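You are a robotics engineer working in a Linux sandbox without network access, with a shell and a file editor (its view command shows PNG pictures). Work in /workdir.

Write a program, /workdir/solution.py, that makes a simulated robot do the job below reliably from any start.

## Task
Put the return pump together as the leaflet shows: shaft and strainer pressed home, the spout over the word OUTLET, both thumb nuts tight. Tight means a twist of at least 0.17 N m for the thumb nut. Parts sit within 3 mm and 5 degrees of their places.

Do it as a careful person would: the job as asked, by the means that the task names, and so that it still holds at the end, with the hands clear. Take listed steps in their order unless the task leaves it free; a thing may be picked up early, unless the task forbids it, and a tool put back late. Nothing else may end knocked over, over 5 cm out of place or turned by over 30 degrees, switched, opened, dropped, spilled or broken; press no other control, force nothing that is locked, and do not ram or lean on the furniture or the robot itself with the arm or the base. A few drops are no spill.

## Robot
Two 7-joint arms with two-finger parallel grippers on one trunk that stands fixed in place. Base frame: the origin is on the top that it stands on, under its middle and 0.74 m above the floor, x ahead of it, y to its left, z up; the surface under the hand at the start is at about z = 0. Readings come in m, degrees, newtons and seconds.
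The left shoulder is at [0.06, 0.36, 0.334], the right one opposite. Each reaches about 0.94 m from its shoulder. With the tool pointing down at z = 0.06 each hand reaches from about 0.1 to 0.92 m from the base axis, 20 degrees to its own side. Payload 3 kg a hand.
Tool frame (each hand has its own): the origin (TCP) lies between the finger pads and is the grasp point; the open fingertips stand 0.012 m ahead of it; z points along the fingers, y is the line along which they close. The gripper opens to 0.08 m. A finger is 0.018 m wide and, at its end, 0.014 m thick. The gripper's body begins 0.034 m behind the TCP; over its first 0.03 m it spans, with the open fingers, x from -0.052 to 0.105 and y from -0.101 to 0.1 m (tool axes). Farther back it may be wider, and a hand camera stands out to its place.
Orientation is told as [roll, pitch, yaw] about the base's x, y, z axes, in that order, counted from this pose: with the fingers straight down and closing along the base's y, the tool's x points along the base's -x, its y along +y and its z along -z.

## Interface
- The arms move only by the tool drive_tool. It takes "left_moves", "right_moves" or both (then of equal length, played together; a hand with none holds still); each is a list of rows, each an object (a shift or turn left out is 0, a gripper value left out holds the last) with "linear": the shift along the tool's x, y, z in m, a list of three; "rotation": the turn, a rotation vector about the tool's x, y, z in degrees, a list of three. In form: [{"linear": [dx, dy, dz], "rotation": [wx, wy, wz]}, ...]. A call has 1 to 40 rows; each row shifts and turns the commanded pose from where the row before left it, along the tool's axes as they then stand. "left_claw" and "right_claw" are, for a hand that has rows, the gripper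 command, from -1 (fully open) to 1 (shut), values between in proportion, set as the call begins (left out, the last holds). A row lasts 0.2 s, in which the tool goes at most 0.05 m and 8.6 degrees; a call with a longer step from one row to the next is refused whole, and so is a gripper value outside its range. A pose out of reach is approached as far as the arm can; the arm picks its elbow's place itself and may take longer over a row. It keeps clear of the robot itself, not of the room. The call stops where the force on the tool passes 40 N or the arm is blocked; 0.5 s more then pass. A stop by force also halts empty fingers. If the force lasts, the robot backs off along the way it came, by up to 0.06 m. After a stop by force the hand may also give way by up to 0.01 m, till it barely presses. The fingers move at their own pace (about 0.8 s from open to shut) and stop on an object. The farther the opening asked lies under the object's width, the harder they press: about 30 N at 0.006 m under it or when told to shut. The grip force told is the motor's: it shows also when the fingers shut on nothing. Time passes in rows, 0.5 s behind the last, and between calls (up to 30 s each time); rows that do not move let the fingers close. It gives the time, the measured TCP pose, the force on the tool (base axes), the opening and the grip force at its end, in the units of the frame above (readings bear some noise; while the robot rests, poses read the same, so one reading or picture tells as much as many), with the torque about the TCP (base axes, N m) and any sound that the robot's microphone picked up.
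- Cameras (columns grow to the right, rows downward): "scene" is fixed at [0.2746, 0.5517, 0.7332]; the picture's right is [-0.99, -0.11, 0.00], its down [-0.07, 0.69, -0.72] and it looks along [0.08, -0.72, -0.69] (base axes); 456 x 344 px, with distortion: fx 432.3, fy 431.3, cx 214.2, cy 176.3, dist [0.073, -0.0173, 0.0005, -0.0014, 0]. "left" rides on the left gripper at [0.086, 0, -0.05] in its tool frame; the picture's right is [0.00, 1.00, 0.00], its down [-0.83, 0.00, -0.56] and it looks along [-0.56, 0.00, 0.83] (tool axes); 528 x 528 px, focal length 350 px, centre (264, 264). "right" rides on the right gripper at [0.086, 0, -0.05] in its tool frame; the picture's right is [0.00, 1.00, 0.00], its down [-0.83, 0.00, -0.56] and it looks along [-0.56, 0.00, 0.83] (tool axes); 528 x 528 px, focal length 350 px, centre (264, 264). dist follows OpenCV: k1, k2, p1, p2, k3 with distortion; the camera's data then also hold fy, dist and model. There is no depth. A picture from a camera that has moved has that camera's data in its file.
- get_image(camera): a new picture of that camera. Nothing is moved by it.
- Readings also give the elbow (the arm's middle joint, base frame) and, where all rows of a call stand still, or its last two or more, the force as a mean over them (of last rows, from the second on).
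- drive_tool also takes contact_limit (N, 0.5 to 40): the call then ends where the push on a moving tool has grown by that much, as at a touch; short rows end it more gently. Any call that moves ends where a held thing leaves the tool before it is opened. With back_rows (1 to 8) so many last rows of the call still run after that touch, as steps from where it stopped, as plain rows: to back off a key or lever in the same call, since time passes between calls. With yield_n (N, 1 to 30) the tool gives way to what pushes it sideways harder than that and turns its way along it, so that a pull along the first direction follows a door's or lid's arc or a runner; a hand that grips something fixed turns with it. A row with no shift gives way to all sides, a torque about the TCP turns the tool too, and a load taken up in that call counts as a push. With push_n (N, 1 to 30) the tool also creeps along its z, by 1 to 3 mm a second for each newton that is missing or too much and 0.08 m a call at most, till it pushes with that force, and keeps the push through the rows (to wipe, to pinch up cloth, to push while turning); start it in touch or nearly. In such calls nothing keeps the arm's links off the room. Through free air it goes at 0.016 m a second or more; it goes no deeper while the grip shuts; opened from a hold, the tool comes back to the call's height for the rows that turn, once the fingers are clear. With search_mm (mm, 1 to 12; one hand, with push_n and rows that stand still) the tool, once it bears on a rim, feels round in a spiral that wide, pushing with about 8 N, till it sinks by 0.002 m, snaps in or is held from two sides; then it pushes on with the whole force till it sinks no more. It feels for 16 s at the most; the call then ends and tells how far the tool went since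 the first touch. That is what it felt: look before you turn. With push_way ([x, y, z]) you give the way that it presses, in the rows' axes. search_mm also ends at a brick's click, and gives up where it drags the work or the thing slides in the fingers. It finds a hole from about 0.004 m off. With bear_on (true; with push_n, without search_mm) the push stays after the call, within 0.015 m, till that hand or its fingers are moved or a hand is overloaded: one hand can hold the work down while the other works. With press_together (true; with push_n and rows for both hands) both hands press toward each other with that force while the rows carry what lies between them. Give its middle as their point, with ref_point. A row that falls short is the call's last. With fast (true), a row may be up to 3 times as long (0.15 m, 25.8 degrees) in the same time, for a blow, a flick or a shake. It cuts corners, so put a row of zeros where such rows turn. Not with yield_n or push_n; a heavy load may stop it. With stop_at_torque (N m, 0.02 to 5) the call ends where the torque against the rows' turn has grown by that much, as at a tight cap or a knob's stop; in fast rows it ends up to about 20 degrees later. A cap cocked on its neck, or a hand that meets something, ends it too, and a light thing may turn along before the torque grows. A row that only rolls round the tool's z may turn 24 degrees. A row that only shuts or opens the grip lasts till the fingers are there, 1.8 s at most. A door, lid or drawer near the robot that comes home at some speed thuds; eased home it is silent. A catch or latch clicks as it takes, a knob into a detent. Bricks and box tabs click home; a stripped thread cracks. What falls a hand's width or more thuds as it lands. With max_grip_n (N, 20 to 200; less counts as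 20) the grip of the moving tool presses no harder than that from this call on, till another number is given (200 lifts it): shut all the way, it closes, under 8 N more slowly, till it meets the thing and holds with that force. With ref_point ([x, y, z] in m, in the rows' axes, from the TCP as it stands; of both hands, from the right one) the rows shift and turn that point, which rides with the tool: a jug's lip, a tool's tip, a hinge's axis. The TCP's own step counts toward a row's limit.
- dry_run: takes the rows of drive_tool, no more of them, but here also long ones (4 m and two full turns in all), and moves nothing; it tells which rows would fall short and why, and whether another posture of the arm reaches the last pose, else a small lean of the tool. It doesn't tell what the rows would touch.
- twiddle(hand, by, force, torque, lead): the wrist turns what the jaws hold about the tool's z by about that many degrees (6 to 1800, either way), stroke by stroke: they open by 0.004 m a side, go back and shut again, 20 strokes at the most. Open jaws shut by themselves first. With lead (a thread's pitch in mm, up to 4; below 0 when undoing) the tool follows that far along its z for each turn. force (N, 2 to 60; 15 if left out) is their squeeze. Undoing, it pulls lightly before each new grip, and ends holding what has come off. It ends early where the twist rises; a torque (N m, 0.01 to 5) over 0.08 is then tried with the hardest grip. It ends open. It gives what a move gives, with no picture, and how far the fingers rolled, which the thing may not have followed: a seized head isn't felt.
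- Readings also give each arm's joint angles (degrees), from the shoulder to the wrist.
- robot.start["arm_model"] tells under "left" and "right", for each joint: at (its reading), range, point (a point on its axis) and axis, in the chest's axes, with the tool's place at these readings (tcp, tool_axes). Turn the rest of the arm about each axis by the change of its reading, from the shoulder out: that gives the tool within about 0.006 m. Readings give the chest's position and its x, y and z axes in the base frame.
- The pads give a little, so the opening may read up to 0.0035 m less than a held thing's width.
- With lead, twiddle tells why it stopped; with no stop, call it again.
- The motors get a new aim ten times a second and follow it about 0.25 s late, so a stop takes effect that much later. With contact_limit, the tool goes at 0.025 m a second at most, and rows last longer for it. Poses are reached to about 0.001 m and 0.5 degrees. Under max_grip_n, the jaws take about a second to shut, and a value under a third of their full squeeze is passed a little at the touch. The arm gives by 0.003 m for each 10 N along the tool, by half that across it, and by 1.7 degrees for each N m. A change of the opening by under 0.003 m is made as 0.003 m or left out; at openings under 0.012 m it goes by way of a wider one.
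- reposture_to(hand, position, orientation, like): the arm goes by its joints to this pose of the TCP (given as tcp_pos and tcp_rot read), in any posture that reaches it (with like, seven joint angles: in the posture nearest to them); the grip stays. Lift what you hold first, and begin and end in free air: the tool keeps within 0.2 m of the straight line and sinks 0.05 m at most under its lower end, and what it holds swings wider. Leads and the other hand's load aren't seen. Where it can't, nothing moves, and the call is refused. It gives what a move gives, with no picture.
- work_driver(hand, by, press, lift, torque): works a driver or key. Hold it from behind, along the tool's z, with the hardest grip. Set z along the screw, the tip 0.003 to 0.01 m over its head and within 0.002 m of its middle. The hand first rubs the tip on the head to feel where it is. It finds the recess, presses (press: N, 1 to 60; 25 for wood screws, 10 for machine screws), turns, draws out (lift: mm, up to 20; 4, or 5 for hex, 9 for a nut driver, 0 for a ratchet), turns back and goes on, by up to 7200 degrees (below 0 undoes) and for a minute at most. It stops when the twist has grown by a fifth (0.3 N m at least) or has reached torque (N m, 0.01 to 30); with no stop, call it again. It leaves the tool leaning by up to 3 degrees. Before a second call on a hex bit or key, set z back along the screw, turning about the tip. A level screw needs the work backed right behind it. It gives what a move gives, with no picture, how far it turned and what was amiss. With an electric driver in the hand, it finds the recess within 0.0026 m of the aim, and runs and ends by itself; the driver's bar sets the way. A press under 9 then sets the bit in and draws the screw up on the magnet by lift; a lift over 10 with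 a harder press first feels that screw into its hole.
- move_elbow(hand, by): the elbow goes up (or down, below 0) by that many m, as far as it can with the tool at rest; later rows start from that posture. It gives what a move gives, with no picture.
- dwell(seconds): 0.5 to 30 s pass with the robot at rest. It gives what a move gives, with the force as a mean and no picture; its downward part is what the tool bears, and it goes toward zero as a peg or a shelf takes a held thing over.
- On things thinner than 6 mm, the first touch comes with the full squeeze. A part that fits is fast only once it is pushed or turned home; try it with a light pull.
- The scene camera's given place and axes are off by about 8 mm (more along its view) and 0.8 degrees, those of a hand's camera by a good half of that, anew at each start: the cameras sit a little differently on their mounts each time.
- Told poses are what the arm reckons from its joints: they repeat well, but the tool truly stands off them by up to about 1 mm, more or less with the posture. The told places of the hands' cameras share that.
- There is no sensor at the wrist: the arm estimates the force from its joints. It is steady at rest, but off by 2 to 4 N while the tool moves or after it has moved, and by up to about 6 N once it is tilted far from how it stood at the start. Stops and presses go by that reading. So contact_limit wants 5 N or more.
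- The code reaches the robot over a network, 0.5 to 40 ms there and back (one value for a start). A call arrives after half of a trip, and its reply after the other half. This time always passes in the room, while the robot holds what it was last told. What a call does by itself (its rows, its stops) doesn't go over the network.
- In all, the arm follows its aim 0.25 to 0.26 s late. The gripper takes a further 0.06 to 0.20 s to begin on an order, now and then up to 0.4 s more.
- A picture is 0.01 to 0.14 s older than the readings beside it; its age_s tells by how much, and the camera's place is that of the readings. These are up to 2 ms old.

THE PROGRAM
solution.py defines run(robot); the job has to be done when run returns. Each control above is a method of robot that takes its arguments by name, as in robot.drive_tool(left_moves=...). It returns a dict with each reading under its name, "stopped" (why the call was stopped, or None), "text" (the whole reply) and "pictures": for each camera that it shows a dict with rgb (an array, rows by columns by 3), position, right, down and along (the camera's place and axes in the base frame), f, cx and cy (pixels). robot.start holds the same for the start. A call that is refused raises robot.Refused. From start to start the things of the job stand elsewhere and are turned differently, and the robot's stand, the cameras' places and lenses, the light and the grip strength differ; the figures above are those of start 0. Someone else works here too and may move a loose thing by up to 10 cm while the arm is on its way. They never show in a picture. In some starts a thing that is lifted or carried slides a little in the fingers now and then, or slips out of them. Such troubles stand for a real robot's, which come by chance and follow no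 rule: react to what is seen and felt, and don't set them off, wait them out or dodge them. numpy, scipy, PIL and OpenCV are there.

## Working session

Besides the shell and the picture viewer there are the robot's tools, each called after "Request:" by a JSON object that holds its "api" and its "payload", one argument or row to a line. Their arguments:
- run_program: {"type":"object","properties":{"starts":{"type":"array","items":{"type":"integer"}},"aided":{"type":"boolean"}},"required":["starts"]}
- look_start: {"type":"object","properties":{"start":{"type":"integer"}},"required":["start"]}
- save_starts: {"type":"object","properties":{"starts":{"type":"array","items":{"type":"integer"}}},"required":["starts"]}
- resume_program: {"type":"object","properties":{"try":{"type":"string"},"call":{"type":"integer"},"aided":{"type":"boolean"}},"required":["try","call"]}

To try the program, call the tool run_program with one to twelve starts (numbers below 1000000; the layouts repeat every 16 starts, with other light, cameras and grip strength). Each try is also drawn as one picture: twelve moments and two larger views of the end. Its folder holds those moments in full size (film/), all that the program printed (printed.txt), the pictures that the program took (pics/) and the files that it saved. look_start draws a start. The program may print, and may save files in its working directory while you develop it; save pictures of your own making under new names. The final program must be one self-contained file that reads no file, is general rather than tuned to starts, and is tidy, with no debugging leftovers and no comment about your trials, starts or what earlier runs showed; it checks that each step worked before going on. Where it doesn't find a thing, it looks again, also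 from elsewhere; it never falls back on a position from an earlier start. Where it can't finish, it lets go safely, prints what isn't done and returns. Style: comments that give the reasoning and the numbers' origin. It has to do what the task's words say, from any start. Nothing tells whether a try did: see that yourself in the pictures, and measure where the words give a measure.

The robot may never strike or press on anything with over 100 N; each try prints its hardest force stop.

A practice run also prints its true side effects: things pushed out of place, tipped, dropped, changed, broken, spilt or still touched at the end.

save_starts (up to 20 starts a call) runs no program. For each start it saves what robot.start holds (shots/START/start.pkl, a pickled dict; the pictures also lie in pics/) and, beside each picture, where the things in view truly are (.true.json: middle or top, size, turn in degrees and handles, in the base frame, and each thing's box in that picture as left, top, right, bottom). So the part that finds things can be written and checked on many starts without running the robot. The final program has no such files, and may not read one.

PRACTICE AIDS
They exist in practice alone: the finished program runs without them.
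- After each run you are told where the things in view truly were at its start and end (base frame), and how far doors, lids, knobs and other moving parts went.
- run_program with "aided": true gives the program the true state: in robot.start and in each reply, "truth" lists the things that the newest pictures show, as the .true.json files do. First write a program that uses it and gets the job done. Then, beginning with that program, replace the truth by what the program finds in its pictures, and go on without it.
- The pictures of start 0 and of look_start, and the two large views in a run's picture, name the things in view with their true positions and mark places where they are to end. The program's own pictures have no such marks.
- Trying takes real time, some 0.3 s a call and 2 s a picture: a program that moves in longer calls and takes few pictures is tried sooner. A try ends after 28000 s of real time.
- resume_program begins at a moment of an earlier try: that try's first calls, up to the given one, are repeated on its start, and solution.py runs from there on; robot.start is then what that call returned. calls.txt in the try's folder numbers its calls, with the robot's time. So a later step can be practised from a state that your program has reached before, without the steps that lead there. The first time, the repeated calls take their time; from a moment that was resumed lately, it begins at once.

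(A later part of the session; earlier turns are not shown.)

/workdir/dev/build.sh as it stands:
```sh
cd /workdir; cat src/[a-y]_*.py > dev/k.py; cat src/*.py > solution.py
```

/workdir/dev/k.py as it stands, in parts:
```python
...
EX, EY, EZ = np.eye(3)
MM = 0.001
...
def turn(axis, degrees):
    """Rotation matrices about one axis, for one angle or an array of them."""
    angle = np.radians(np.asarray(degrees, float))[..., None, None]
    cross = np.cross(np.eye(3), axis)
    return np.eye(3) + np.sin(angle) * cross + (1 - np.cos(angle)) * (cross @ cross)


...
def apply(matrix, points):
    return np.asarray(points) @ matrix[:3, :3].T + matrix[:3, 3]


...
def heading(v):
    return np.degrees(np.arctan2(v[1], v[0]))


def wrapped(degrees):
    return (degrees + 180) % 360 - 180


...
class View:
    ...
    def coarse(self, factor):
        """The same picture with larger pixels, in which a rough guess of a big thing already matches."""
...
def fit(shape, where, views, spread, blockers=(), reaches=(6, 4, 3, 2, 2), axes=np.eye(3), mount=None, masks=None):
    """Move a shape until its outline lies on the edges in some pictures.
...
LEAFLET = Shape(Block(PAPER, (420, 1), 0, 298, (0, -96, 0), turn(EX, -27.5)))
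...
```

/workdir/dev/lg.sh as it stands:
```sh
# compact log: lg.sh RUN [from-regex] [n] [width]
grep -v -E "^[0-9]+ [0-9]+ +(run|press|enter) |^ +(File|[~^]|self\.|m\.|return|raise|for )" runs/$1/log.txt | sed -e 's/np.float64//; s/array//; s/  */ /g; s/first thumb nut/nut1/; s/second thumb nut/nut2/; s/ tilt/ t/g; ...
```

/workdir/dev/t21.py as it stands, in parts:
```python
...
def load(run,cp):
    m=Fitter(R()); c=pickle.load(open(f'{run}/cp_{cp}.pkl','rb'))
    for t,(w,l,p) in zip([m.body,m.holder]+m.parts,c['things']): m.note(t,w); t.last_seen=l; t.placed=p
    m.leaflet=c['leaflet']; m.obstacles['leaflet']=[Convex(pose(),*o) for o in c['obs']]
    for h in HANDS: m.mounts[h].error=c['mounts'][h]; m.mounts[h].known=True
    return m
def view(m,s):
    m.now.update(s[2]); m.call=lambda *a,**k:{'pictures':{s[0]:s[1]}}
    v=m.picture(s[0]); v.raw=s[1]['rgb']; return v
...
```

```bash
cd /workdir && cat src/k_screw.py src/z_run.py dev/dlib.py dev/x5.py dev/x8.py dev/t21.py dev/util.py
```

```text
# ------------------------------------------------------------------ the thumb nuts
PITCH = 1.0 * MM  # from how far a nut sinks with each turn
# The fingers close across the line of the studs; rolled further than this they would meet the cover's intake.
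SWING = 50
TIGHT = 0.17  # N m, as the task asks
HEAD_OPENING = 0.036


class Screwer(Fitter):
    def reach_nut(self, nut):
        """Bring open fingers down round a nut's head; gives the hand and its pose in the middle of a stroke."""
        options = []
        for hand, spin in itertools.product(HANDS, (0, 180)):
            held = grip(32 * MM, 0, spin)
            rolls = [nut.where @ held @ pose(axes=turn(EZ, roll)) for roll in (-SWING, 0, SWING, 0)]
            way = [shifted(rolls[-1], EZ * STAND_OFF)] + rolls
            options.append((self.best_posture(hand, way)[0] + 2 * self.misses(hand, way[-1]), hand, held, way))
        _, hand, held, way = min(options, key=lambda option: option[0])
        self.setbacks.append((hand, way[-1]))  # until the work on the nut is done
        self.go(hand, way)
        if not self.in_reach(hand, way[0], way[-1], *way[1:]):
            raise Trouble("the arm cannot roll there")
        self.glide(hand, way[0], opening=HEAD_OPENING)
        tool = self.seen_body([self.picture(hand)]) @ inverse(self.body.where) @ nut.where @ held
        self.line(hand, shifted(tool, EZ * STAND_OFF), tool, step=4 * MM, contact_limit=TOUCH + 3)
        if apart(self.tool(hand), tool)[0] > 3 * MM:
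            raise Trouble("the fingers met something beside it")
        return hand, tool

    def leave_nut(self, nut, hand, middle):
        self.glide(hand, middle)
        self.withdraw(hand, [nut.name], rise=STAND_OFF)
        self.setbacks.pop()

    def grip_nut(self, hand, middle):
        """Roll back with open fingers, and shut them for the next stroke."""
        self.glide(hand, middle @ pose(axes=turn(EZ, -SWING)))
        self.fingers(hand, 0)
        if not 0.02 < self.gap(hand) < 0.027:
            raise Trouble("it is not between the fingers")

    def roll(self, hand, degrees, step, **options):
        count = int(np.ceil(degrees / step))
        return self.drive(hand, [{"linear": [0, 0, 0], "rotation": [0, 0, degrees / count]}] * count, **options)

    def run_down(self, nut):
        """Spin a nut down its stud to just above the cover, which one nut alone would tip on its seal."""
        hand, middle = self.reach_nut(nut)
        level, sinking = (inverse(self.body.where) @ nut.where)[2, 3], PITCH * 2 * SWING / 360
        for _ in range(round((level - nut.seated - 0.6 * MM) / sinking)):
            self.grip_nut(hand, middle)
            # A free nut stays well under this torque, even with the errors of a reading in motion.
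            stopped = self.roll(hand, 2 * SWING, 20, stop_at_torque=0.4)["stopped"]
            self.fingers(hand, HEAD_OPENING)
            if not stopped:
                level, middle = level - sinking, shifted(middle, -EZ * sinking)
                self.note(nut, self.body.where @ nut.seat(level))
        self.leave_nut(nut, hand, middle)
        where, score = self.seen_on_pump(nut, [self.picture(hand)], nut.seat(level), [MM, MM, 2 * MM, 2, 2, 0])
        if score > PLAIN and where[2, 3] > nut.seated + 2.5 * MM:
            self.note(nut, self.body.where @ nut.seat(where[2, 3]))
            raise Trouble("it has not run down its stud")

    def felt_stroke(self, hand):
        """Roll through a stroke in small steps, and give the twist after each."""
        twists = []
        for _ in range(2 * SWING // 10):
            if self.roll(hand, 10, 5)["stopped"]:
                raise Trouble("the fingers met something beside it")
            twists.append(-self.tool(hand)[:3, 2] @ self.now[hand + "_torque"])
        return np.sort(twists)

    def tighten(self, nut):
        """Turn a nut finger tight: until the pads slip round its head, which limits the twist to about 0.4 N m."""
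        hand, middle = self.reach_nut(nut)
        self.glide(hand, middle @ pose(axes=turn(EZ, -SWING)))
        idle = np.median(self.felt_stroke(hand))  # what joint friction alone reads in this posture
        hard_strokes = 0
        for _ in range(9):
            self.grip_nut(hand, middle)
            # Single readings scatter by 0.1 N m, so the three highest of a stroke count, and in two strokes.
            hard_strokes += self.felt_stroke(hand)[-3:].mean() - idle > TIGHT + 0.05
            self.fingers(hand, HEAD_OPENING)
            if hard_strokes == 2:
                self.note(nut, self.body.where @ nut.seat(nut.seated))
                return self.leave_nut(nut, hand, middle)
        raise Trouble("it does not come tight")

    def work_nut(self, work, nut):
        """Try some work on a nut up to three times, letting go in between; False if it never went through."""
        for _ in range(3):
            try:
                work(nut)
                return True
            except Trouble as trouble:
                print(f"{nut.name}: {trouble}")
                self.hands_off()
        return False

    def hands_off(self):
        for hand in HANDS:
            if self.tool(hand)[2, 3] < 0.15 and not len(self.load[hand]):
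                self.fingers(hand, max(self.gap(hand), HEAD_OPENING))
                self.withdraw(hand, rise=STAND_OFF)


# ------------------------------------------------------------------ the whole job
class Assembler(Screwer):
    def __init__(self, robot):
        super().__init__(robot)
        self.tight = []

    def assemble(self):
        self.look_round()
        self.fit_part(self.shaft)
        self.fit_part(self.impeller)
        if [sound for sound in self.sounds if sound in ("snap", "pop")][-1:] == ["pop"]:
            self.push_home(self.shaft)  # the impeller has pulled it out of its catch
        self.fit_part(self.ring)
        self.fit_part(self.cover)
        for nut in self.nuts:
            self.fit_part(nut)
            self.work_nut(self.run_down, nut)
        # The cover rocks on its seal, so the nut that was tightened first is tried again after the other.
        for nut in self.nuts[::-1] + self.nuts[1:]:
            if self.work_nut(self.tighten, nut):
                self.tight.append(nut)
        self.fit_part(self.strainer)

    def stand_back(self):
        """Put down what is still held, and take both hands away from the work."""
        if self.carried:
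            self.put_aside(next(part for part in self.parts if not part.placed))
        for hand in HANDS:
            self.withdraw(hand, rise=0.03)

    def left_undone(self):
        return ([f"{part.name} not fitted" for part in self.parts if not part.placed]
                + [f"{nut.name} not tight" for nut in self.nuts if nut not in self.tight])


def run(robot):
    assembler = Assembler(robot)
    for work in (assembler.assemble, assembler.stand_back):
        try:
            work()
        except Trouble as trouble:
            print(f"Stopped: {trouble}")
    undone = assembler.left_undone()
    print("Not done: " + ", ".join(undone) if undone else "The pump is assembled.")
# ---- dev wrappers
import pickle,time,os,traceback
np.set_printoptions(suppress=True,linewidth=190,precision=4)
def mmv(v): return (np.asarray(v)*1000).round(1)
class Dev:
    n=0; true=(); tag=''
    def log(s,*a):
        with open('log.txt','a') as f: print(s.n,round(s.now['time']),*a,file=f)
    def call(s,control,**a):
        try: r=super().call(control,**a)
        except Trouble as e: s.log('REFUSED',control,str(e)[:150]); raise
        s.n+=1
        if 'truth' in r and control=='get_image': s.true=r['truth']
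        if control=='drive_tool':
            h='left' if 'left_moves' in a else 'right'
            if r['stopped'] or 'heard' in r or 'push_n' in a or s.tag: s.log('   ','!' if r['stopped'] or 'heard' in r else '',s.tag,h,mmv(s.tool(h)[:3,3]),'F',s.now.get(h+'_mean force') if h+'_mean force' in r else ('inst',s.now[h+'_force']),'T',s.now[h+'_torque'][2],'gap',s.gap(h),(r['stopped'] or '')[:90],r.get('heard',''),r['text'][-300:].replace('\n','|') if 'push_n' in a else '')
            if 'out of reach' in r['text']: s.log('   ! OOR',s.joints(h),[l[:200] for l in r['text'].split('\n') if 'reach' in l])
        elif control=='reposture_to' and r['stopped']: s.log('   repost',r['stopped'])
        return r
    def picture(s,hand):
        v=super().picture(hand); s.shots=getattr(s,'shots',[])
        s.shots.append((hand,s.now['pictures'][hand],{k:x for k,x in s.now.items() if k not in('pictures','arm_model','text')},s.n)); return v
    def dump(s): pickle.dump(s.shots,open('shots.pkl','wb')); pickle.dump(getattr(s,'events',[]),open('events.pkl','wb'))
    def event(s,*a): s.events=getattr(s,'events',[])+[(s.n,len(s.shots))+copy.deepcopy(a)]
    def vs(s,part,where):
        c=apply(where,part.shape.middle)
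        T=[t for t in s.true if part.name.split()[-1] in t['name']]
        if not T: return f'est {mmv(c)} no truth'
        t=min(T,key=lambda t:length(c-t['centre']))
        return f"est {mmv(c)} tilt {angle_between(where[:3,2],EZ):.1f} | true-est {mmv(t['centre']-c)} tilt {t['tilt']} z {t['foot_top_z']}"
    def choose(s,part,seat):
        p=super().choose(part,seat); s.log('PLAN',part.name,mmv(part.middle),p and (round(p.cost,1),p.hand,'tilt',round(angle_between(p.held[:3,2],-EZ)),'camera up' if (p.target@p.held)[2,0]>0 else 'camera down','w',round(p.width*1000),'sink'*(p.sink>0),'relay' if p.is_relay else '',mmv(p.target[:3,3]))); return p
    def refit(s,part,where,views):
        w,sc=super().refit(part,where,views); s.log('  refit',part.name,round(sc,2),s.vs(part,w),'shot',len(s.shots)-1); s.event('refit',part.name,where,w); return w,sc
    def spot(s,part,views,lo,hi):
        r=super().spot(part,views,lo,hi); s.log('  spot',part.name,r and s.vs(part,part.where)); return r
    def seen_in_hand(s,part,plan,views):
        w,sc=super().seen_in_hand(part,plan,views); prior=s.tool(plan.hand)@inverse(plan.held); R=s.tool(plan.hand)[:3,:3]
        s.log('  inhand',len(views),round(sc,2),s.vs(part,w),'moved(tool)',mmv((w-prior)[:3,3]@R),(rotvec(w[:3,:3]@prior[:3,:3].T)@R).round(1),'pump',mmv((s.pump-s.body.where)[:3,3]),'shot',len(s.shots)-1)
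        s.event('inhand',part.name,prior,w,len(views),s.pump); return w,sc
    def take(s,part,plan):
        try: return super().take(part,plan)
        finally: s.log('  TAKE gap',s.gap(plan.hand))
    def fingers(s,hand,opening,**o):
        r=super().fingers(hand,opening,**o)
        if opening==0 and not s.tag: s.log('  shut',hand,s.gap(hand),mmv(s.tool(hand)[:3,3]))
        return r
    def nuts_true(s): return [(t['centre'][2],t['tilt'],t.get('yaw')) for t in s.true if 'nut' in t['name'] or 'cover' in t['name']]
    def run_down(s,nut):
        s.tag='run'
        try: return super().run_down(nut)
        except Trouble as e: s.log('TROUBLE',nut.name,e); raise
        finally: s.tag=''; s.log('RUNDOWN',nut.name,s.nuts_true()); s.checkpoint(f'{s.parts.index(nut)}d')
    def tighten(s,nut):
        s.tag='run'
        try: return super().tighten(nut)
        except Trouble as e: s.log('TROUBLE',nut.name,e); raise
        finally:
            s.tag=''
            if s.true: s.picture(s.hand_used)
            s.log('TIGHTEN',nut.name,s.nuts_true()); s.checkpoint(f't{len(s.tight)}')
    def felt_stroke(s,hand):
        t=super().felt_stroke(hand); s.hand_used=hand; s.log('  stroke',hand,'med',np.median(t).round(2),'top',t[-3:].round(2)); return t
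    def look_round(s):
        super().look_round(); s.checkpoint('look')
    def fit_part(s,part):
        super().fit_part(part); s.checkpoint(str(s.parts.index(part)))
    def seen_on_pump(s,part,views,guess,spread):
        w,sc=super().seen_on_pump(part,views,guess,spread); s.log('  onpump',part.name,len(views),round(sc,2),mmv((w-guess)[:3,3]),s.vs(part,s.body.where@w),'shot',len(s.shots)-1); s.event('onpump',part.name,guess,w); return w,sc
    def inspect(s,part,where,eye):
        s.log('  suspect',s.vs(part,where),'shot',len(s.shots)-1); r=super().inspect(part,where,eye); s.log('  INSPECT',part.name,r and s.vs(part,part.where),'shot',len(s.shots)-1); return r
    def enter(s,part,plan,aside):
        s.tag='enter'
        try: r=super().enter(part,plan,aside)
        finally: s.tag=''
        s.log('  ENTER',s.level(plan)<part.entered+3*MM*(part is s.ring),'aside',mmv(aside[:2]),'F',(s.force(plan.hand)-r).round(1),'level',mmv(s.level(plan)),'off',mmv((s.tool(plan.hand)-s.over_seat(part,plan,s.level(plan)))[:2,3])); return r
    def press(s,part,plan,free):
        s.tag='press'
        try: r=super().press(part,plan,free)
        finally: s.tag=''
        s.log('  PRESS',r,'level',mmv(s.level(plan))); return r
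    def next_step(s,part):
        try: return super().next_step(part)
        except Trouble as e: s.log('TROUBLE',part.name,e,[f.name for f in traceback.extract_tb(e.__traceback__)][2:]); raise
    def recover(s,part):
        try: return super().recover(part)
        except Trouble as e: s.log('TROUBLE(rec)',part.name,e,[f.name for f in traceback.extract_tb(e.__traceback__)][2:]); raise
    def checkpoint(s,name):
        s.log('CHECKPOINT',name,'cpu',round(time.process_time()))
        pickle.dump(dict(things=[(t.where,t.last_seen,getattr(t,'placed',0)) for t in [s.body,s.holder]+s.parts],leaflet=s.leaflet,obs=[(p.normals,p.offsets,p.top) for p in s.obstacles['leaflet']],mounts={h:s.mounts[h].error for h in HANDS}),open(f'cp_{name}.pkl','wb')); s.dump()
    def restore(s,f):
        c=pickle.load(open(f,'rb')); s.shots=[]
        for t,(w,l,p) in zip([s.body,s.holder]+s.parts,c['things']): s.note(t,w); t.last_seen=l; t.placed=p
        s.leaflet=c['leaflet']; s.obstacles['leaflet']=[Convex(pose(),*o) for o in c['obs']]
        for h in HANDS: s.mounts[h].error=c['mounts'][h]; s.mounts[h].known=True
class Resumed:
    def __init__(s,robot): s.r=robot; s.start={**pickle.load(open('/workdir/shots/0/start.pkl','rb')),**robot.start}
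    def __getattr__(s,k): return getattr(s.r,k)
class D(Dev,Assembler): pass
def run(robot):
    m=D(robot)
    for work in (m.assemble,m.stand_back):
        try: work()
        except Exception as e: m.log(traceback.format_exc()); print('FAILED',repr(e))
    m.log('END',m.left_undone(),'cpu',round(time.process_time())); print(m.left_undone() or 'done'); m.dump()
class Drop(D):
    dropped=()
    def withdraw(s,hand,skip=(),rise=0.0):
        if s.carried and not skip and s.carried.hand==hand and s.cur not in s.dropped:
            s.dropped+=(s.cur,); rng=np.random.default_rng(int(s.now['time']*100))
            T=shifted(s.commanded(hand),EZ*rng.uniform(0.015,0.045)); s.glide(hand,T,step=0.012)
            s.line(hand,shifted(T,np.r_[rng.normal(0,0.004,2),0.03]),step=0.012,opening=min(OPEN,max(0.0125,s.gap(hand)+0.007)))
            s.fingers(hand,0); s.log('DROPPED',s.cur)
            raise Trouble('test drop')
        return super().withdraw(hand,skip,rise)
    def take(s,part,plan):
        s.cur=part.name; return super().take(part,plan)
def run(robot):
    m=Drop(robot)
    for work in (m.assemble,m.stand_back):
        try: work()
        except Exception as e: m.log(traceback.format_exc()); print('FAILED',repr(e))
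    m.log('END',m.left_undone(),'cpu',round(time.process_time())); print(m.left_undone() or 'done'); m.dump()
from util import *
import sys
class R:
    start=ST; Refused=Exception
def load(run,cp):
    m=Fitter(R()); c=pickle.load(open(f'{run}/cp_{cp}.pkl','rb'))
    for t,(w,l,p) in zip([m.body,m.holder]+m.parts,c['things']): m.note(t,w); t.last_seen=l; t.placed=p
    m.leaflet=c['leaflet']; m.obstacles['leaflet']=[Convex(pose(),*o) for o in c['obs']]
    for h in HANDS: m.mounts[h].error=c['mounts'][h]; m.mounts[h].known=True
    return m
def view(m,s):
    m.now.update(s[2]); m.call=lambda *a,**k:{'pictures':{s[0]:s[1]}}
    v=m.picture(s[0]); v.raw=s[1]['rgb']; return v
def vs(s,part,where):
    c=apply(where,part.shape.middle); T=[t for t in s[2]['truth'] if part.name.split()[-1] in t['name']]
    if not T: return 'no truth'
    t=min(T,key=lambda t:length(c-t['centre']))
    return f"err {((t['centre']-c)*1000).round(1)} tilt {angle_between(where[:3,2],EZ):.1f}/{t['tilt']}"
NAMES=[p.name for p in pump_parts()]
if __name__=='__main__':
  ims=[]
  for run in sys.argv[1:]:
    S=pickle.load(open(run+'/shots.pkl','rb')); E=pickle.load(open(run+'/events.pkl','rb'))
    for e in E:
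        if e[2]!='inhand': continue
        n,ns,_,name,prior,w,nv,pump=e[:8]; k=NAMES.index(name)
        m=load(run,'look' if k==0 else str(k-1)); part=m.parts[k]; m.pump=pump
        views=[view(m,s) for s in S[ns-nv:ns]]; hand=S[ns-nv][0]
        if nv>1:
            body=m.seen_body(views[1:],[apply(prior,part.shape.corners)]); views[1].told=pump@inverse(body)@views[1].told
        plan=Plan(0,hand,inverse(prior)@m.tool(hand))
        out=f'{run[-6:]} {ns} {name[:12]} prior {vs(S[ns-1],part,prior)}'
        for c in range(1,nv+1):
            t=time.time(); w,sc=m.seen_in_hand(part,plan,views[:c]); out+=f' | {sc:.2f} {vs(S[ns-1],part,w)}'
        print(out,f'{time.time()-t:.1f}s')
        sh=part.shape.among(m.assembly(),inverse(w)@pump,False)
        ims+=[draw(v,[(sh,w)],300) for v in views]
  mont(ims[:24],6,'../pics/m.png')
import sys,pickle,json,glob,time
from k import *
from mont import mont
np.set_printoptions(suppress=True,linewidth=170)
ST=pickle.load(open('/workdir/shots/0/start.pkl','rb'))
ARMS={h:Arm(h,ST) for h in HANDS}
SPH=unit(np.array([n for n in itertools.product((-1,0,1),repeat=3) if any(n)],float))
def mkview(s,mounts):
    h,p,now=s[:3]
    T=pose(now[h+'_tcp_pos'],Rotation.from_euler('xyz',now[h+'_tcp_rot'],degrees=True).as_matrix()@POINTING_DOWN)
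    balls=[c+1.05*r*SPH for a in HANDS for c,r,l in zip(ARMS[a].balls(np.array(now[a+'_joint angles']))[0],BALL_RADIUS,BALL_LINK) if a!=h or l<=3]
    v=View(p,mounts[h],T,now[h+'_finger_gap'],balls); v.raw=p['rgb']; v.hand=h; return v
def draw(v,items,zoom=3,half=None,gamma=0.7,reach=2):
    c=v.project(apply(items[0][1],items[0][0].middle)); pts=v.project(apply(items[0][1],items[0][0].corners))
    half=half or int(abs(pts-c).max())+8; zoom=zoom if zoom<20 else zoom/(2*half)
    M=np.array([[zoom,0,(half-c[0])*zoom],[0,zoom,(half-c[1])*zoom]]); n=int(2*half*zoom)
    im=cv2.warpAffine((255*(v.raw/255.)**gamma).astype(np.uint8),M,(n,n),flags=cv2.INTER_CUBIC)
    for sh,T in items:
        P,px,N,t=v.outline(sh,T,3.0)
        if not len(P): continue
        o,w=v.edges_near(px,N,t,reach)
        for p,a,b in zip(px@M[:,:2].T+M[:,2],o,w):
            cv2.circle(im,(int(p[0]*16),int(p[1]*16)),14,(0,255,0) if b>0.12 and abs(a)<0.7 else (255,0,0),-1,cv2.LINE_AA,4)
    return im
def plane(v,o,ex,ey,xr,yr,ppm=6,gamma=0.55,grid=10):
    import vz
    class C: pass
    c=C(); c.proj=v.project; c.rgb=v.raw
    return vz.plane(c,o,ex,ey,xr,yr,ppm,gamma,grid)
def cost(sh,T,views,blockers=()):
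    tot=n=0
    for v in views:
        if not hasattr(v,'m'): v.m=v.free(blockers,0.3)
        P,px,N,t=v.outline(sh,T,2.5); s=v.sample(v.m,px)>0.99
        if s.sum()<5: continue
        o,w=v.edges_near(px[s],N[s],t[s],2); tot+=(w*np.exp(-0.5*(o/0.6)**2)).sum(); n+=len(w)
    return -tot/n
def tune(make,p,T,views,spread,rounds=3,mount=None,step=0.35):
    p=dict(p)
    for r in range(rounds):
        for v in views:
            if not hasattr(v,'told0'): v.told0=v.told.copy()
            v.told=v.told0.copy()
        T,s=fit(make(p),T,views,spread,mount=mount)
        for v in views:
            U,_=fit(make(p),T,[v],[.0006]*3+[0,0,0],reaches=(3,2,2)); v.told=shifted(v.told,(T-U)[:3,3])
        for k in p:
            d=np.array([-2,-1,0,1,2])*step; c=[cost(make({**p,k:p[k]+x}),T,views) for x in d]
            a=np.polyfit(d,c,2); p[k]=round(float(p[k]+(np.clip(-a[1]/2/a[0],d[0],d[-1]) if a[0]>0 else d[np.argmin(c)])),2)
        print(round(s,3),round(cost(make(p),T,views),3),p,(T[:3,3]*1000).round(2),rotvec(T[:3,:3]).round(2))
    return p,T
```

```bash
cd /workdir && cat dev/t15.py; ls runs | tail -30; python - <<'E'
import json
d=json.load(open('shots/2/pics/000_scene.true.json')) if 0 else None
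import glob
f=sorted(glob.glob('shots/2/**/*true.json',recursive=True)); print(f)
d=json.load(open([x for x in f if 'scene' in x][0]))
for t in (d if isinstance(d,list) else d.get('things',d)): print(t)
E
ls runs/044_start2
```

```text
from t13 import *
for s in eval(sys.argv[1]):
    w=state(s); print('START',s)
    for p in w.parts:
        t=time.time(); seat=w.body.where@p.seat(p.released); seats=spun(seat) if p.is_round else [seat]
        pl=w.choose(p,seat)
        print('  ',p.name,p.middle.round(3),pl and (round(pl.cost,1),pl.hand,round(angle_between(pl.held[:3,2],-EZ)),round(pl.width*1000),'relay' if pl.target[2,3]<0.025 else ''),round(time.time()-t,1))
        w.note(p,w.body.where@p.seat(p.seated)); p.placed=True
037_start1
037_start3
037_start5
037_start7
038_start1
038_start13
038_start3
038_start5
038_start7
038_start9
039_start0
040_start1
041_start1
042_start1
043_start0
043_start10
043_start11
043_start12
043_start14
043_start2
043_start4
043_start8
044_start13
044_start14
044_start15
044_start2
044_start3
044_start6
044_start7
044_start9
['shots/2/pics/000_left.true.json', 'shots/2/pics/000_right.true.json', 'shots/2/pics/000_scene.true.json']
{'name': 'impeller', 'centre': [0.207, 0.318, 0.033], 'size': [0.038, 0.036, 0.066], 'yaw': 159.0, 'tilt': 0, 'foot_top_z': [0.0, 0.066], 'box': [150, 155, 162, 175]}
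{'name': 'orange seal ring', 'centre': [0.353, 0.368, 0.021], 'size': [0.057, 0.057, 0.004], 'yaw': -109.0, 'tilt': 0, 'foot_top_z': [0.019, 0.023], 'box': [174, 137, 190, 148]}
{'name': 'ceramic shaft', 'centre': [0.384, 0.456, 0.051], 'size': [0.006, 0.006, 0.082], 'yaw': -109.0, 'tilt': 0, 'foot_top_z': [0.01, 0.092], 'box': [171, 111, 175, 127]}
{'name': 'thumb nut', 'centre': [0.24, -0.003, 0.013], 'size': [0.025, 0.025, 0.036], 'yaw': 83.0, 'tilt': 90, 'foot_top_z': [0.0, 0.025], 'box': [227, 217, 239, 230]}
{'name': 'thumb nut', 'centre': [0.084, -0.039, 0.013], 'size': [0.025, 0.025, 0.036], 'yaw': 64.0, 'tilt': 90, 'foot_top_z': [0.0, 0.025], 'box': [196, 257, 206, 273]}
{'name': 'intake strainer', 'centre': [0.373, -0.022, 0.018], 'size': [0.036, 0.036, 0.044], 'yaw': 35.0, 'tilt': 90, 'foot_top_z': [0.0, 0.036], 'box': [262, 192, 275, 211]}
{'name': 'leaflet', 'centre': [0.62, 0.069, 0.133], 'size': [0.42, 0.193, 0.265], 'yaw': -95.0, 'tilt': 0, 'foot_top_z': [0.0, 0.265], 'box': [236, 54, 356, 203]}
{'name': 'pump parts holder', 'centre': [0.365, 0.401, 0.014], 'size': [0.17, 0.08, 0.028], 'yaw': -109.0, 'tilt': 0, 'foot_top_z': [0.0, 0.028], 'box': [162, 124, 197, 158]}
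calls.txt
cp_0.pkl
cp_look.pkl
events.pkl
film
film.png
log.txt
pics
printed.txt
shots.pkl
solution.py
```

```bash
cd /workdir && sh dev/lg.sh 044_start2 "CHECKPOINT 0" 40 200; echo; grep -n "strainer" runs/044_start13/log.txt | sed -e 's/  */ /g' | cut -c1-190 | sed -n 1,60p; cat dev/t34.py
```

```text
139 239 CHECKPOINT 0 cpu 47
139 239 PLAN impeller [206.4 318.3 33.2] ((2.2), 'right', 'tilt', 30, 'camera down', 'w', 38, '', '', ([289.9, 180.5, 43.6]))
150 263 refit impeller 0.76 est [205.7 318.2 33.3] t 0.0 | err [ 1.3 -0.2 -0.3] t 0 z [0.0, 0.066] shot 23
153 265 refit impeller 0.73 est [205.5 318.3 33.8] t 0.0 | err [ 1.5 -0.3 -0.8] t 0 z [0.0, 0.066] shot 24
155 271 shut right 0.0374 [205.5 318.1 65.8]
158 274 ! right [205.5 318. 137.6] F ('inst', [1.7, 1.4, -2.5]) T 0.06 gap 0.0 stopped in row 7 (right hand): the held thing left the tool; the commanded pose is now the 
158 274 TAKE gap 0.0
158 274 TROUBLE impeller the right hand did not arrive: stopped in row 7 (right hand): the held thing left the tool; the commanded pose is now the measured one ['take', 'take', 'withdraw', 'glide']
167 291 onpump impeller 1 0.2 [ 0. -0. -0.] est [289.9 180.5 83.6] t 0.2 | err [-113.9 179.5 -67.6] t 82 z [-0.006, 0.039] shot 25
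167 291 suspect est [176.5 360.4 17.1] t 82.0 | err [-0.5 -0.4 -1.1] t 82 z [-0.006, 0.039] shot 25
180 320 refit impeller 0.75 est [176.7 361.1 17.1] t 81.7 | err [-0.7 -1.1 -1.1] t 82 z [-0.006, 0.039] shot 27
180 320 INSPECT impeller est [176.7 361.1 17.1] t 81.7 | err [-0.7 -1.1 -1.1] t 82 z [-0.006, 0.039] shot 27
180 320 PLAN impeller [176.7 361.1 17.1] None
180 320 TROUBLE impeller no grip on it is in reach ['reach']
189 341 onpump impeller 1 0.28 [-0. -0. -0.] est [289.9 180.5 79.6] t 0.1 | err [-113.9 179.5 -63.6] t 82 z [-0.006, 0.039] shot 28
189 341 suspect est [176.5 360.3 17.1] t 82.0 | err [-0.5 -0.3 -1.1] t 82 z [-0.006, 0.039] shot 28
203 368 refit impeller 0.76 est [176.5 361.1 17. ] t 81.8 | err [-0.5 -1.1 -1. ] t 82 z [-0.006, 0.039] shot 30
203 368 INSPECT impeller est [176.5 361.1 17. ] t 81.8 | err [-0.5 -1.1 -1. ] t 82 z [-0.006, 0.039] shot 30
203 368 PLAN impeller [176.5 361.1 17. ] None
203 368 TROUBLE impeller no grip on it is in reach ['reach']
212 389 onpump impeller 1 0.29 [-0. 0. -0.] est [289.9 180.5 79.6] t 0.0 | err [-113.9 179.5 -63.6] t 82 z [-0.006, 0.039] shot 31
212 389 suspect est [176.1 360.2 17.1] t 82.9 | err [-0.1 -0.2 -1.1] t 82 z [-0.006, 0.039] shot 31
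226 418 refit impeller 0.76 est [176.4 360.9 17. ] t 82.1 | err [-0.4 -0.9 -1. ] t 82 z [-0.006, 0.039] shot 33
226 418 INSPECT impeller est [176.4 360.9 17. ] t 82.1 | err [-0.4 -0.9 -1. ] t 82 z [-0.006, 0.039] shot 33
226 418 PLAN impeller [176.4 360.9 17. ] None
226 418 TROUBLE impeller no grip on it is in reach ['reach']
235 439 onpump impeller 1 0.27 [-0.1 -0. 0.1] est [290. 180.3 78.7] t 0.4 | err [-114. 179.7 -62.7] t 82 z [-0.006, 0.039] shot 34
235 439 suspect est [176.4 360.1 17.1] t 82.5 | err [-0.4 -0.1 -1.1] t 82 z [-0.006, 0.039] shot 34
249 467 refit impeller 0.77 est [176.5 360.9 17.1] t 82.1 | err [-0.5 -0.9 -1.1] t 82 z [-0.006, 0.039] shot 36
249 467 INSPECT impeller est [176.5 360.9 17.1] t 82.1 | err [-0.5 -0.9 -1.1] t 82 z [-0.006, 0.039] shot 36
249 467 PLAN impeller [176.5 360.9 17.1] None
249 467 TROUBLE impeller no grip on it is in reach ['reach']
259 492 onpump impeller 1 0.27 [-0.1 -0. 0.1] est [290. 180.3 78.7] t 0.4 | err [-114. 179.7 -62.7] t 82 z [-0.006, 0.039] shot 37
259 492 suspect est [176.4 360.4 17.1] t 82.1 | err [-0.4 -0.4 -1.1] t 82 z [-0.006, 0.039] shot 37
273 522 refit impeller 0.75 est [176.6 361.1 17.1] t 81.9 | err [-0.6 -1.1 -1.1] t 82 z [-0.006, 0.039] shot 39
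273 522 INSPECT impeller est [176.6 361.1 17.1] t 81.9 | err [-0.6 -1.1 -1.1] t 82 z [-0.006, 0.039] shot 39
273 522 PLAN impeller [176.6 361.1 17.1] None
273 522 TROUBLE impeller no grip on it is in reach ['reach']
281 542 onpump impeller 1 0.28 [ 0. -0. -0.1] est [289.9 180.6 79.5] t 0.2 | err [-113.9 179.4 -63.5] t 82 z [-0.006, 0.039] shot 40
281 542 suspect est [176.4 360.5 17.1] t 82.1 | err [-0.4 -0.5 -1.1] t 82 z [-0.006, 0.039] shot 40

7:86 120 spot strainer est [ 376. -110.9 17.7] tilt 89.3 | true-est [-1. -1.1 0.3] tilt 90 z [0.0, 0.036]
256:542 884 refit strainer 0.86 est [ 375.7 -111.1 17.6] tilt 89.7 | true-est [-0.7 -0.9 0.4] tilt 90 z [0.0, 0.036] shot 54
535:839 1267 PLAN strainer [ 376. -110.9 17.7] (np.float64(2.3), 'right', 'tilt', 60, 'camera down', 'w', 36, '', '', array([291. , 180.4, 116.2]))
536:842 1271 refit strainer 0.94 est [ 376.1 -111.3 17.7] tilt 89.2 | true-est [-1.1 -0.7 0.3] tilt 90 z [0.0, 0.036] shot 66
537:845 1272 refit strainer 0.91 est [ 376.1 -111.3 17.7] tilt 89.0 | true-est [-1.1 -0.7 0.3] tilt 90 z [0.0, 0.036] shot 67
541:852 1284 TROUBLE strainer the right hand did not arrive: stopped in row 3 (right hand): the held thing left the tool; the commanded pose is now the measured one ['mount', 'carry', 'go', 
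542:855 1287 onpump strainer 1 0.0 [ 0. 0. -0.] est [291. 180.4 137.9] tilt 0.0 | true-est [ 315. -106.4 -116.9] tilt 90 z [-0.001, 0.044] shot 68
544:863 1296 refit strainer 0.58 est [297.6 109.1 17.7] tilt 90.0 | true-est [308.4 -35.1 3.3] tilt 90 z [-0.001, 0.044] shot 70
545:863 1296 INSPECT strainer est [297.6 109.1 17.7] tilt 90.0 | true-est [308.4 -35.1 3.3] tilt 90 z [-0.001, 0.044] shot 70
546:863 1296 PLAN strainer [297.6 109.1 17.7] None
547:863 1296 TROUBLE strainer no grip on it is in reach ['reach']
548:866 1308 onpump strainer 1 0.25 [-0.3 -0.2 0.2] est [290.8 180.6 138.1] tilt 0.2 | true-est [ 315.2 -106.6 -117.1] tilt 90 z [-0.001, 0.044] shot 71
550:872 1315 refit strainer 0.35 est [315.4 139. 101.3] tilt 91.2 | true-est [290.6 -65. -80.3] tilt 90 z [-0.001, 0.044] shot 73
551:872 1315 INSPECT strainer False shot 73
553:880 1323 refit strainer 0.5 est [255.9 109.1 17.9] tilt 90.5 | true-est [350.1 -35.1 3.1] tilt 90 z [-0.001, 0.044] shot 75
554:880 1323 INSPECT strainer False shot 75
556:888 1330 refit strainer 0.5 est [314.8 117.7 17.8] tilt 90.1 | true-est [291.2 -43.7 3.2] tilt 90 z [-0.001, 0.044] shot 77
557:888 1330 INSPECT strainer False shot 77
558:891 1333 onpump strainer 1 0.06 [ 0.1 0.1 -0.2] est [291. 180.2 137.7] tilt 0.1 | true-est [ 315. -106.2 -116.7] tilt 90 z [-0.001, 0.044] shot 78
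560:898 1339 refit strainer 0.55 est [313.5 109.3 17.9] tilt 89.9 | true-est [292.5 -35.3 3.1] tilt 90 z [-0.001, 0.044] shot 80
561:898 1339 INSPECT strainer est [313.5 109.3 17.9] tilt 89.9 | true-est [292.5 -35.3 3.1] tilt 90 z [-0.001, 0.044] shot 80
562:898 1339 PLAN strainer [313.5 109.3 17.9] None
563:898 1339 TROUBLE strainer no grip on it is in reach ['reach']
564:902 1352 onpump strainer 1 0.19 [-0.3 -0. 0.1] est [291. 180.6 139. ] tilt 0.2 | true-est [ 315. -106.6 -118. ] tilt 90 z [-0.001, 0.044] shot 81
566:910 1361 refit strainer 0.45 est [254.6 109. 17.9] tilt 90.3 | true-est [351.4 -35. 3.1] tilt 90 z [-0.001, 0.044] shot 83
567:910 1361 INSPECT strainer False shot 83
569:917 1368 refit strainer 0.21 est [308.8 148.2 101.3] tilt 90.1 | true-est [297.2 -74.2 -80.3] tilt 90 z [-0.001, 0.044] shot 85
570:917 1368 INSPECT strainer False shot 85
572:924 1374 refit strainer 0.34 est [314.3 110.2 17.8] tilt 89.8 | true-est [291.7 -36.2 3.2] tilt 90 z [-0.001, 0.044] shot 87
573:924 1374 INSPECT strainer False shot 87
574:927 1376 onpump strainer 1 0.0 [-0.1 0.1 0. ] est [291.1 180.5 139.9] tilt 0.0 | true-est [ 314.9 -106.5 -118.9] tilt 90 z [-0.001, 0.044] shot 88
576:934 1384 refit strainer 0.53 est [313.7 109.2 17.9] tilt 89.6 | true-est [292.3 -35.2 3.1] tilt 90 z [-0.001, 0.044] shot 90
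577:934 1384 INSPECT strainer False shot 90
579:943 1393 refit strainer 0.42 est [346.3 204.1 17.7] tilt 90.0 | true-est [ 259.7 -130.1 3.3] tilt 90 z [-0.001, 0.044] shot 92
580:943 1393 INSPECT strainer False shot 92
582:950 1399 refit strainer 0.23 est [342.3 228.1 17.8] tilt 89.9 | true-est [ 263.7 -154.1 3.2] tilt 90 z [-0.001, 0.044] shot 94
583:950 1399 INSPECT strainer False shot 94
584:953 1402 onpump strainer 1 0.1 [-0.1 0. -0.1] est [291. 180.4 140.8] tilt 0.0 | true-est [ 315. -106.4 -119.8] tilt 90 z [-0.001, 0.044] shot 95
586:960 1409 refit strainer 0.49 est [332.4 251.9 17.7] tilt 89.5 | true-est [ 273.6 -177.9 3.3] tilt 90 z [-0.001, 0.044] shot 97
587:960 1409 INSPECT strainer False shot 97
589:967 1415 refit strainer 0.44 est [278.5 251.1 17.7] tilt 90.1 | true-est [ 327.5 -177.1 3.3] tilt 90 z [-0.001, 0.044] shot 99
590:967 1415 INSPECT strainer False shot 99
592:976 1424 refit strainer 0.2 est [282.6 250.5 21.7] tilt 0.0 | true-est [ 323.4 -176.5 -0.7] tilt 90 z [-0.001, 0.044] shot 101
593:976 1424 INSPECT strainer est [289. 254.2 42.9] tilt 13.8 | true-est [ 317. -180.2 -21.9] tilt 90 z [-0.001, 0.044] shot 101
594:976 1424 PLAN strainer [289. 254.2 42.9] None
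595:976 1424 TROUBLE strainer no grip on it is in reach ['reach']
596:979 1434 onpump strainer 1 0.17 [ 0.1 -0.1 0.1] est [290.9 180.3 138. ] tilt 0.1 | true-est [ 315.1 -106.3 -117. ] tilt 90 z [-0.001, 0.044] shot 102
598:989 1454 refit strainer 0.42 est [174. 464.3 17.8] tilt 90.9 | true-est [ 432. -390.3 3.2] tilt 90 z [-0.001, 0.044] shot 103
599:989 1454 INSPECT strainer False shot 103
601:1003 1477 refit strainer 0.5 est [329.1 251.9 17.7] tilt 91.4 | true-est [ 276.9 -177.9 3.3] tilt 90 z [-0.001, 0.044] shot 105
602:1003 1477 INSPECT strainer False shot 105
604:1010 1484 refit strainer 0.63 est [334.9 218.6 17.8] tilt 90.2 | true-est [ 271.1 -144.6 3.2] tilt 90 z [-0.001, 0.044] shot 107
605:1010 1484 INSPECT strainer est [334.9 218.6 17.8] tilt 90.2 | true-est [ 271.1 -144.6 3.2] tilt 90 z [-0.001, 0.044] shot 107
606:1010 1484 PLAN strainer [334.9 218.6 17.8] None
607:1010 1484 TROUBLE strainer no grip on it is in reach ['reach']
608:1013 1492 onpump strainer 1 0.25 [-0. 0.2 -0.1] est [291.2 180.4 139.8] tilt 0.1 | true-est [ 314.8 -106.4 -118.8] tilt 90 z [-0.001, 0.044] shot 108
610:1020 1500 refit strainer 0.38 est [307.4 249.6 17.8] tilt 90.1 | true-est [ 298.6 -175.6 3.2] tilt 90 z [-0.001, 0.044] shot 110
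611:1020 1500 INSPECT strainer False shot 110
613:1027 1506 refit strainer 0.47 est [333.1 251.9 17.7] tilt 90.0 | true-est [ 272.9 -177.9 3.3] tilt 90 z [-0.001, 0.044] shot 112
614:1027 1506 INSPECT strainer False shot 112
from t21 import *
for run,idx in (('043_start14',list(range(25,29))+list(range(36,42))),('038_start5',(25,26,27,37,38,39,98,99,100))):
    S=pickle.load(open(f'../runs/{run}/shots.pkl','rb')); m=load('../runs/'+run,'0'); p=m.impeller; near=p.middle[:2]; m.note(p,None)
    for i in idx:
        v=view(m,S[i]); t=time.time()
        f=search(p,[v],near-0.25,near+0.25,m.blockers(p),False)
        print(run,i,[(round(float(s),2),vs(S[i],p,x)) for x,s in f[:2]],f'{time.time()-t:.1f}s')
```

```bash
cd /workdir/dev && cat > t35.py <<'E'
from t21 import *
# accuracy of the leaflet fit, before and after a refit with calibrated mounts
for run in sorted(glob.glob('../runs/04[34]_start*')):
    m=load(run,'look'); S=pickle.load(open(run+'/shots.pkl','rb'))
    T=[t for s in S[:12] for t in s[2].get('truth',[]) if t['name']=='leaflet'][0]
    views=[view(m,s) for s in S[:18]]
    def err(w):
        c=apply(w,[0,-0.0005,0.133]); y=heading(w[:3,0]); R=turn(EZ,y)
        return ((np.array(T['centre'])-c)@R*1000).round(1), round(wrapped(2*(T['yaw']-y))/2,1)
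    w,s=fit(LEAFLET,m.leaflet,[v.coarse(2) for v in views],[0.005,0.005,MM,0,0,1],reaches=(4,3,2))
    print(run[-8:],*err(m.leaflet),'->',*err(w),round(s,2))
E
sh build.sh; python t35.py
```

```text
3_start0 [ 3.8 -2.2  0. ] -0.4 -> [-0.9 -0.5 -3.2] -0.5 0.96
_start10 [-2.6  0.3  0. ] 0.2 -> [ 0.4 -0.2 -2.1] 0.4 0.9
_start11 [ 0.7 -1.8  0.1] 0.5 -> [ 1.3 -2.9 -1.6] -0.0 0.93
_start12 [-0.2 -1.8  0.1] -1.1 -> [-0.3  0.6 -2.5] -0.3 0.89
_start14 [ 0.3 -6.7  0. ] -0.4 -> [ 1.1 -1.4 -1.2] 0.2 0.93
3_start2 [ 2.2 -3.2  0. ] -0.1 -> [ 0.5 -1.5 -2. ] 0.5 0.91
3_start4 [ 0.1 -3.1  0. ] 2.0 -> [-0.  -1.3 -1.7] 0.5 0.97
3_start8 [4.6 0.4 0.1] 0.3 -> [ 0.2 -1.3 -2.7] 0.2 0.92
_start13 [ 0.9 -0.4 -0. ] 0.2 -> [-0.3 -1.1 -2.7] 0.5 0.92
_start14 [ 0.6 -6.8  0. ] -0.4 -> [ 1.3 -1.7 -1.1] 0.2 0.89
_start15 [ 1.7 -2.7 -0. ] 0.6 -> [ 0.  -2.7 -2.2] -0.1 0.91
4_start2 [ 2.5 -3.3  0. ] -0.2 -> [ 0.6 -1.6 -2.4] 0.5 0.92
4_start3 [-0.2 -1.5 -0. ] -0.3 -> [-0.9  0.3 -3.5] -0.2 0.96
4_start6 [-1.7 -4.4  0. ] 1.7 -> [ 0.3 -1.9 -2.1] 0.3 0.9
4_start7 [ 4.  -0.  -0.2] -2.0 -> [-0.3  1.4 -3.7] 0.0 0.93
4_start9 [-2.2 -5.2 -0. ] 0.3 -> [-1.5 -0.3 -1.6] -0.4 0.92
```

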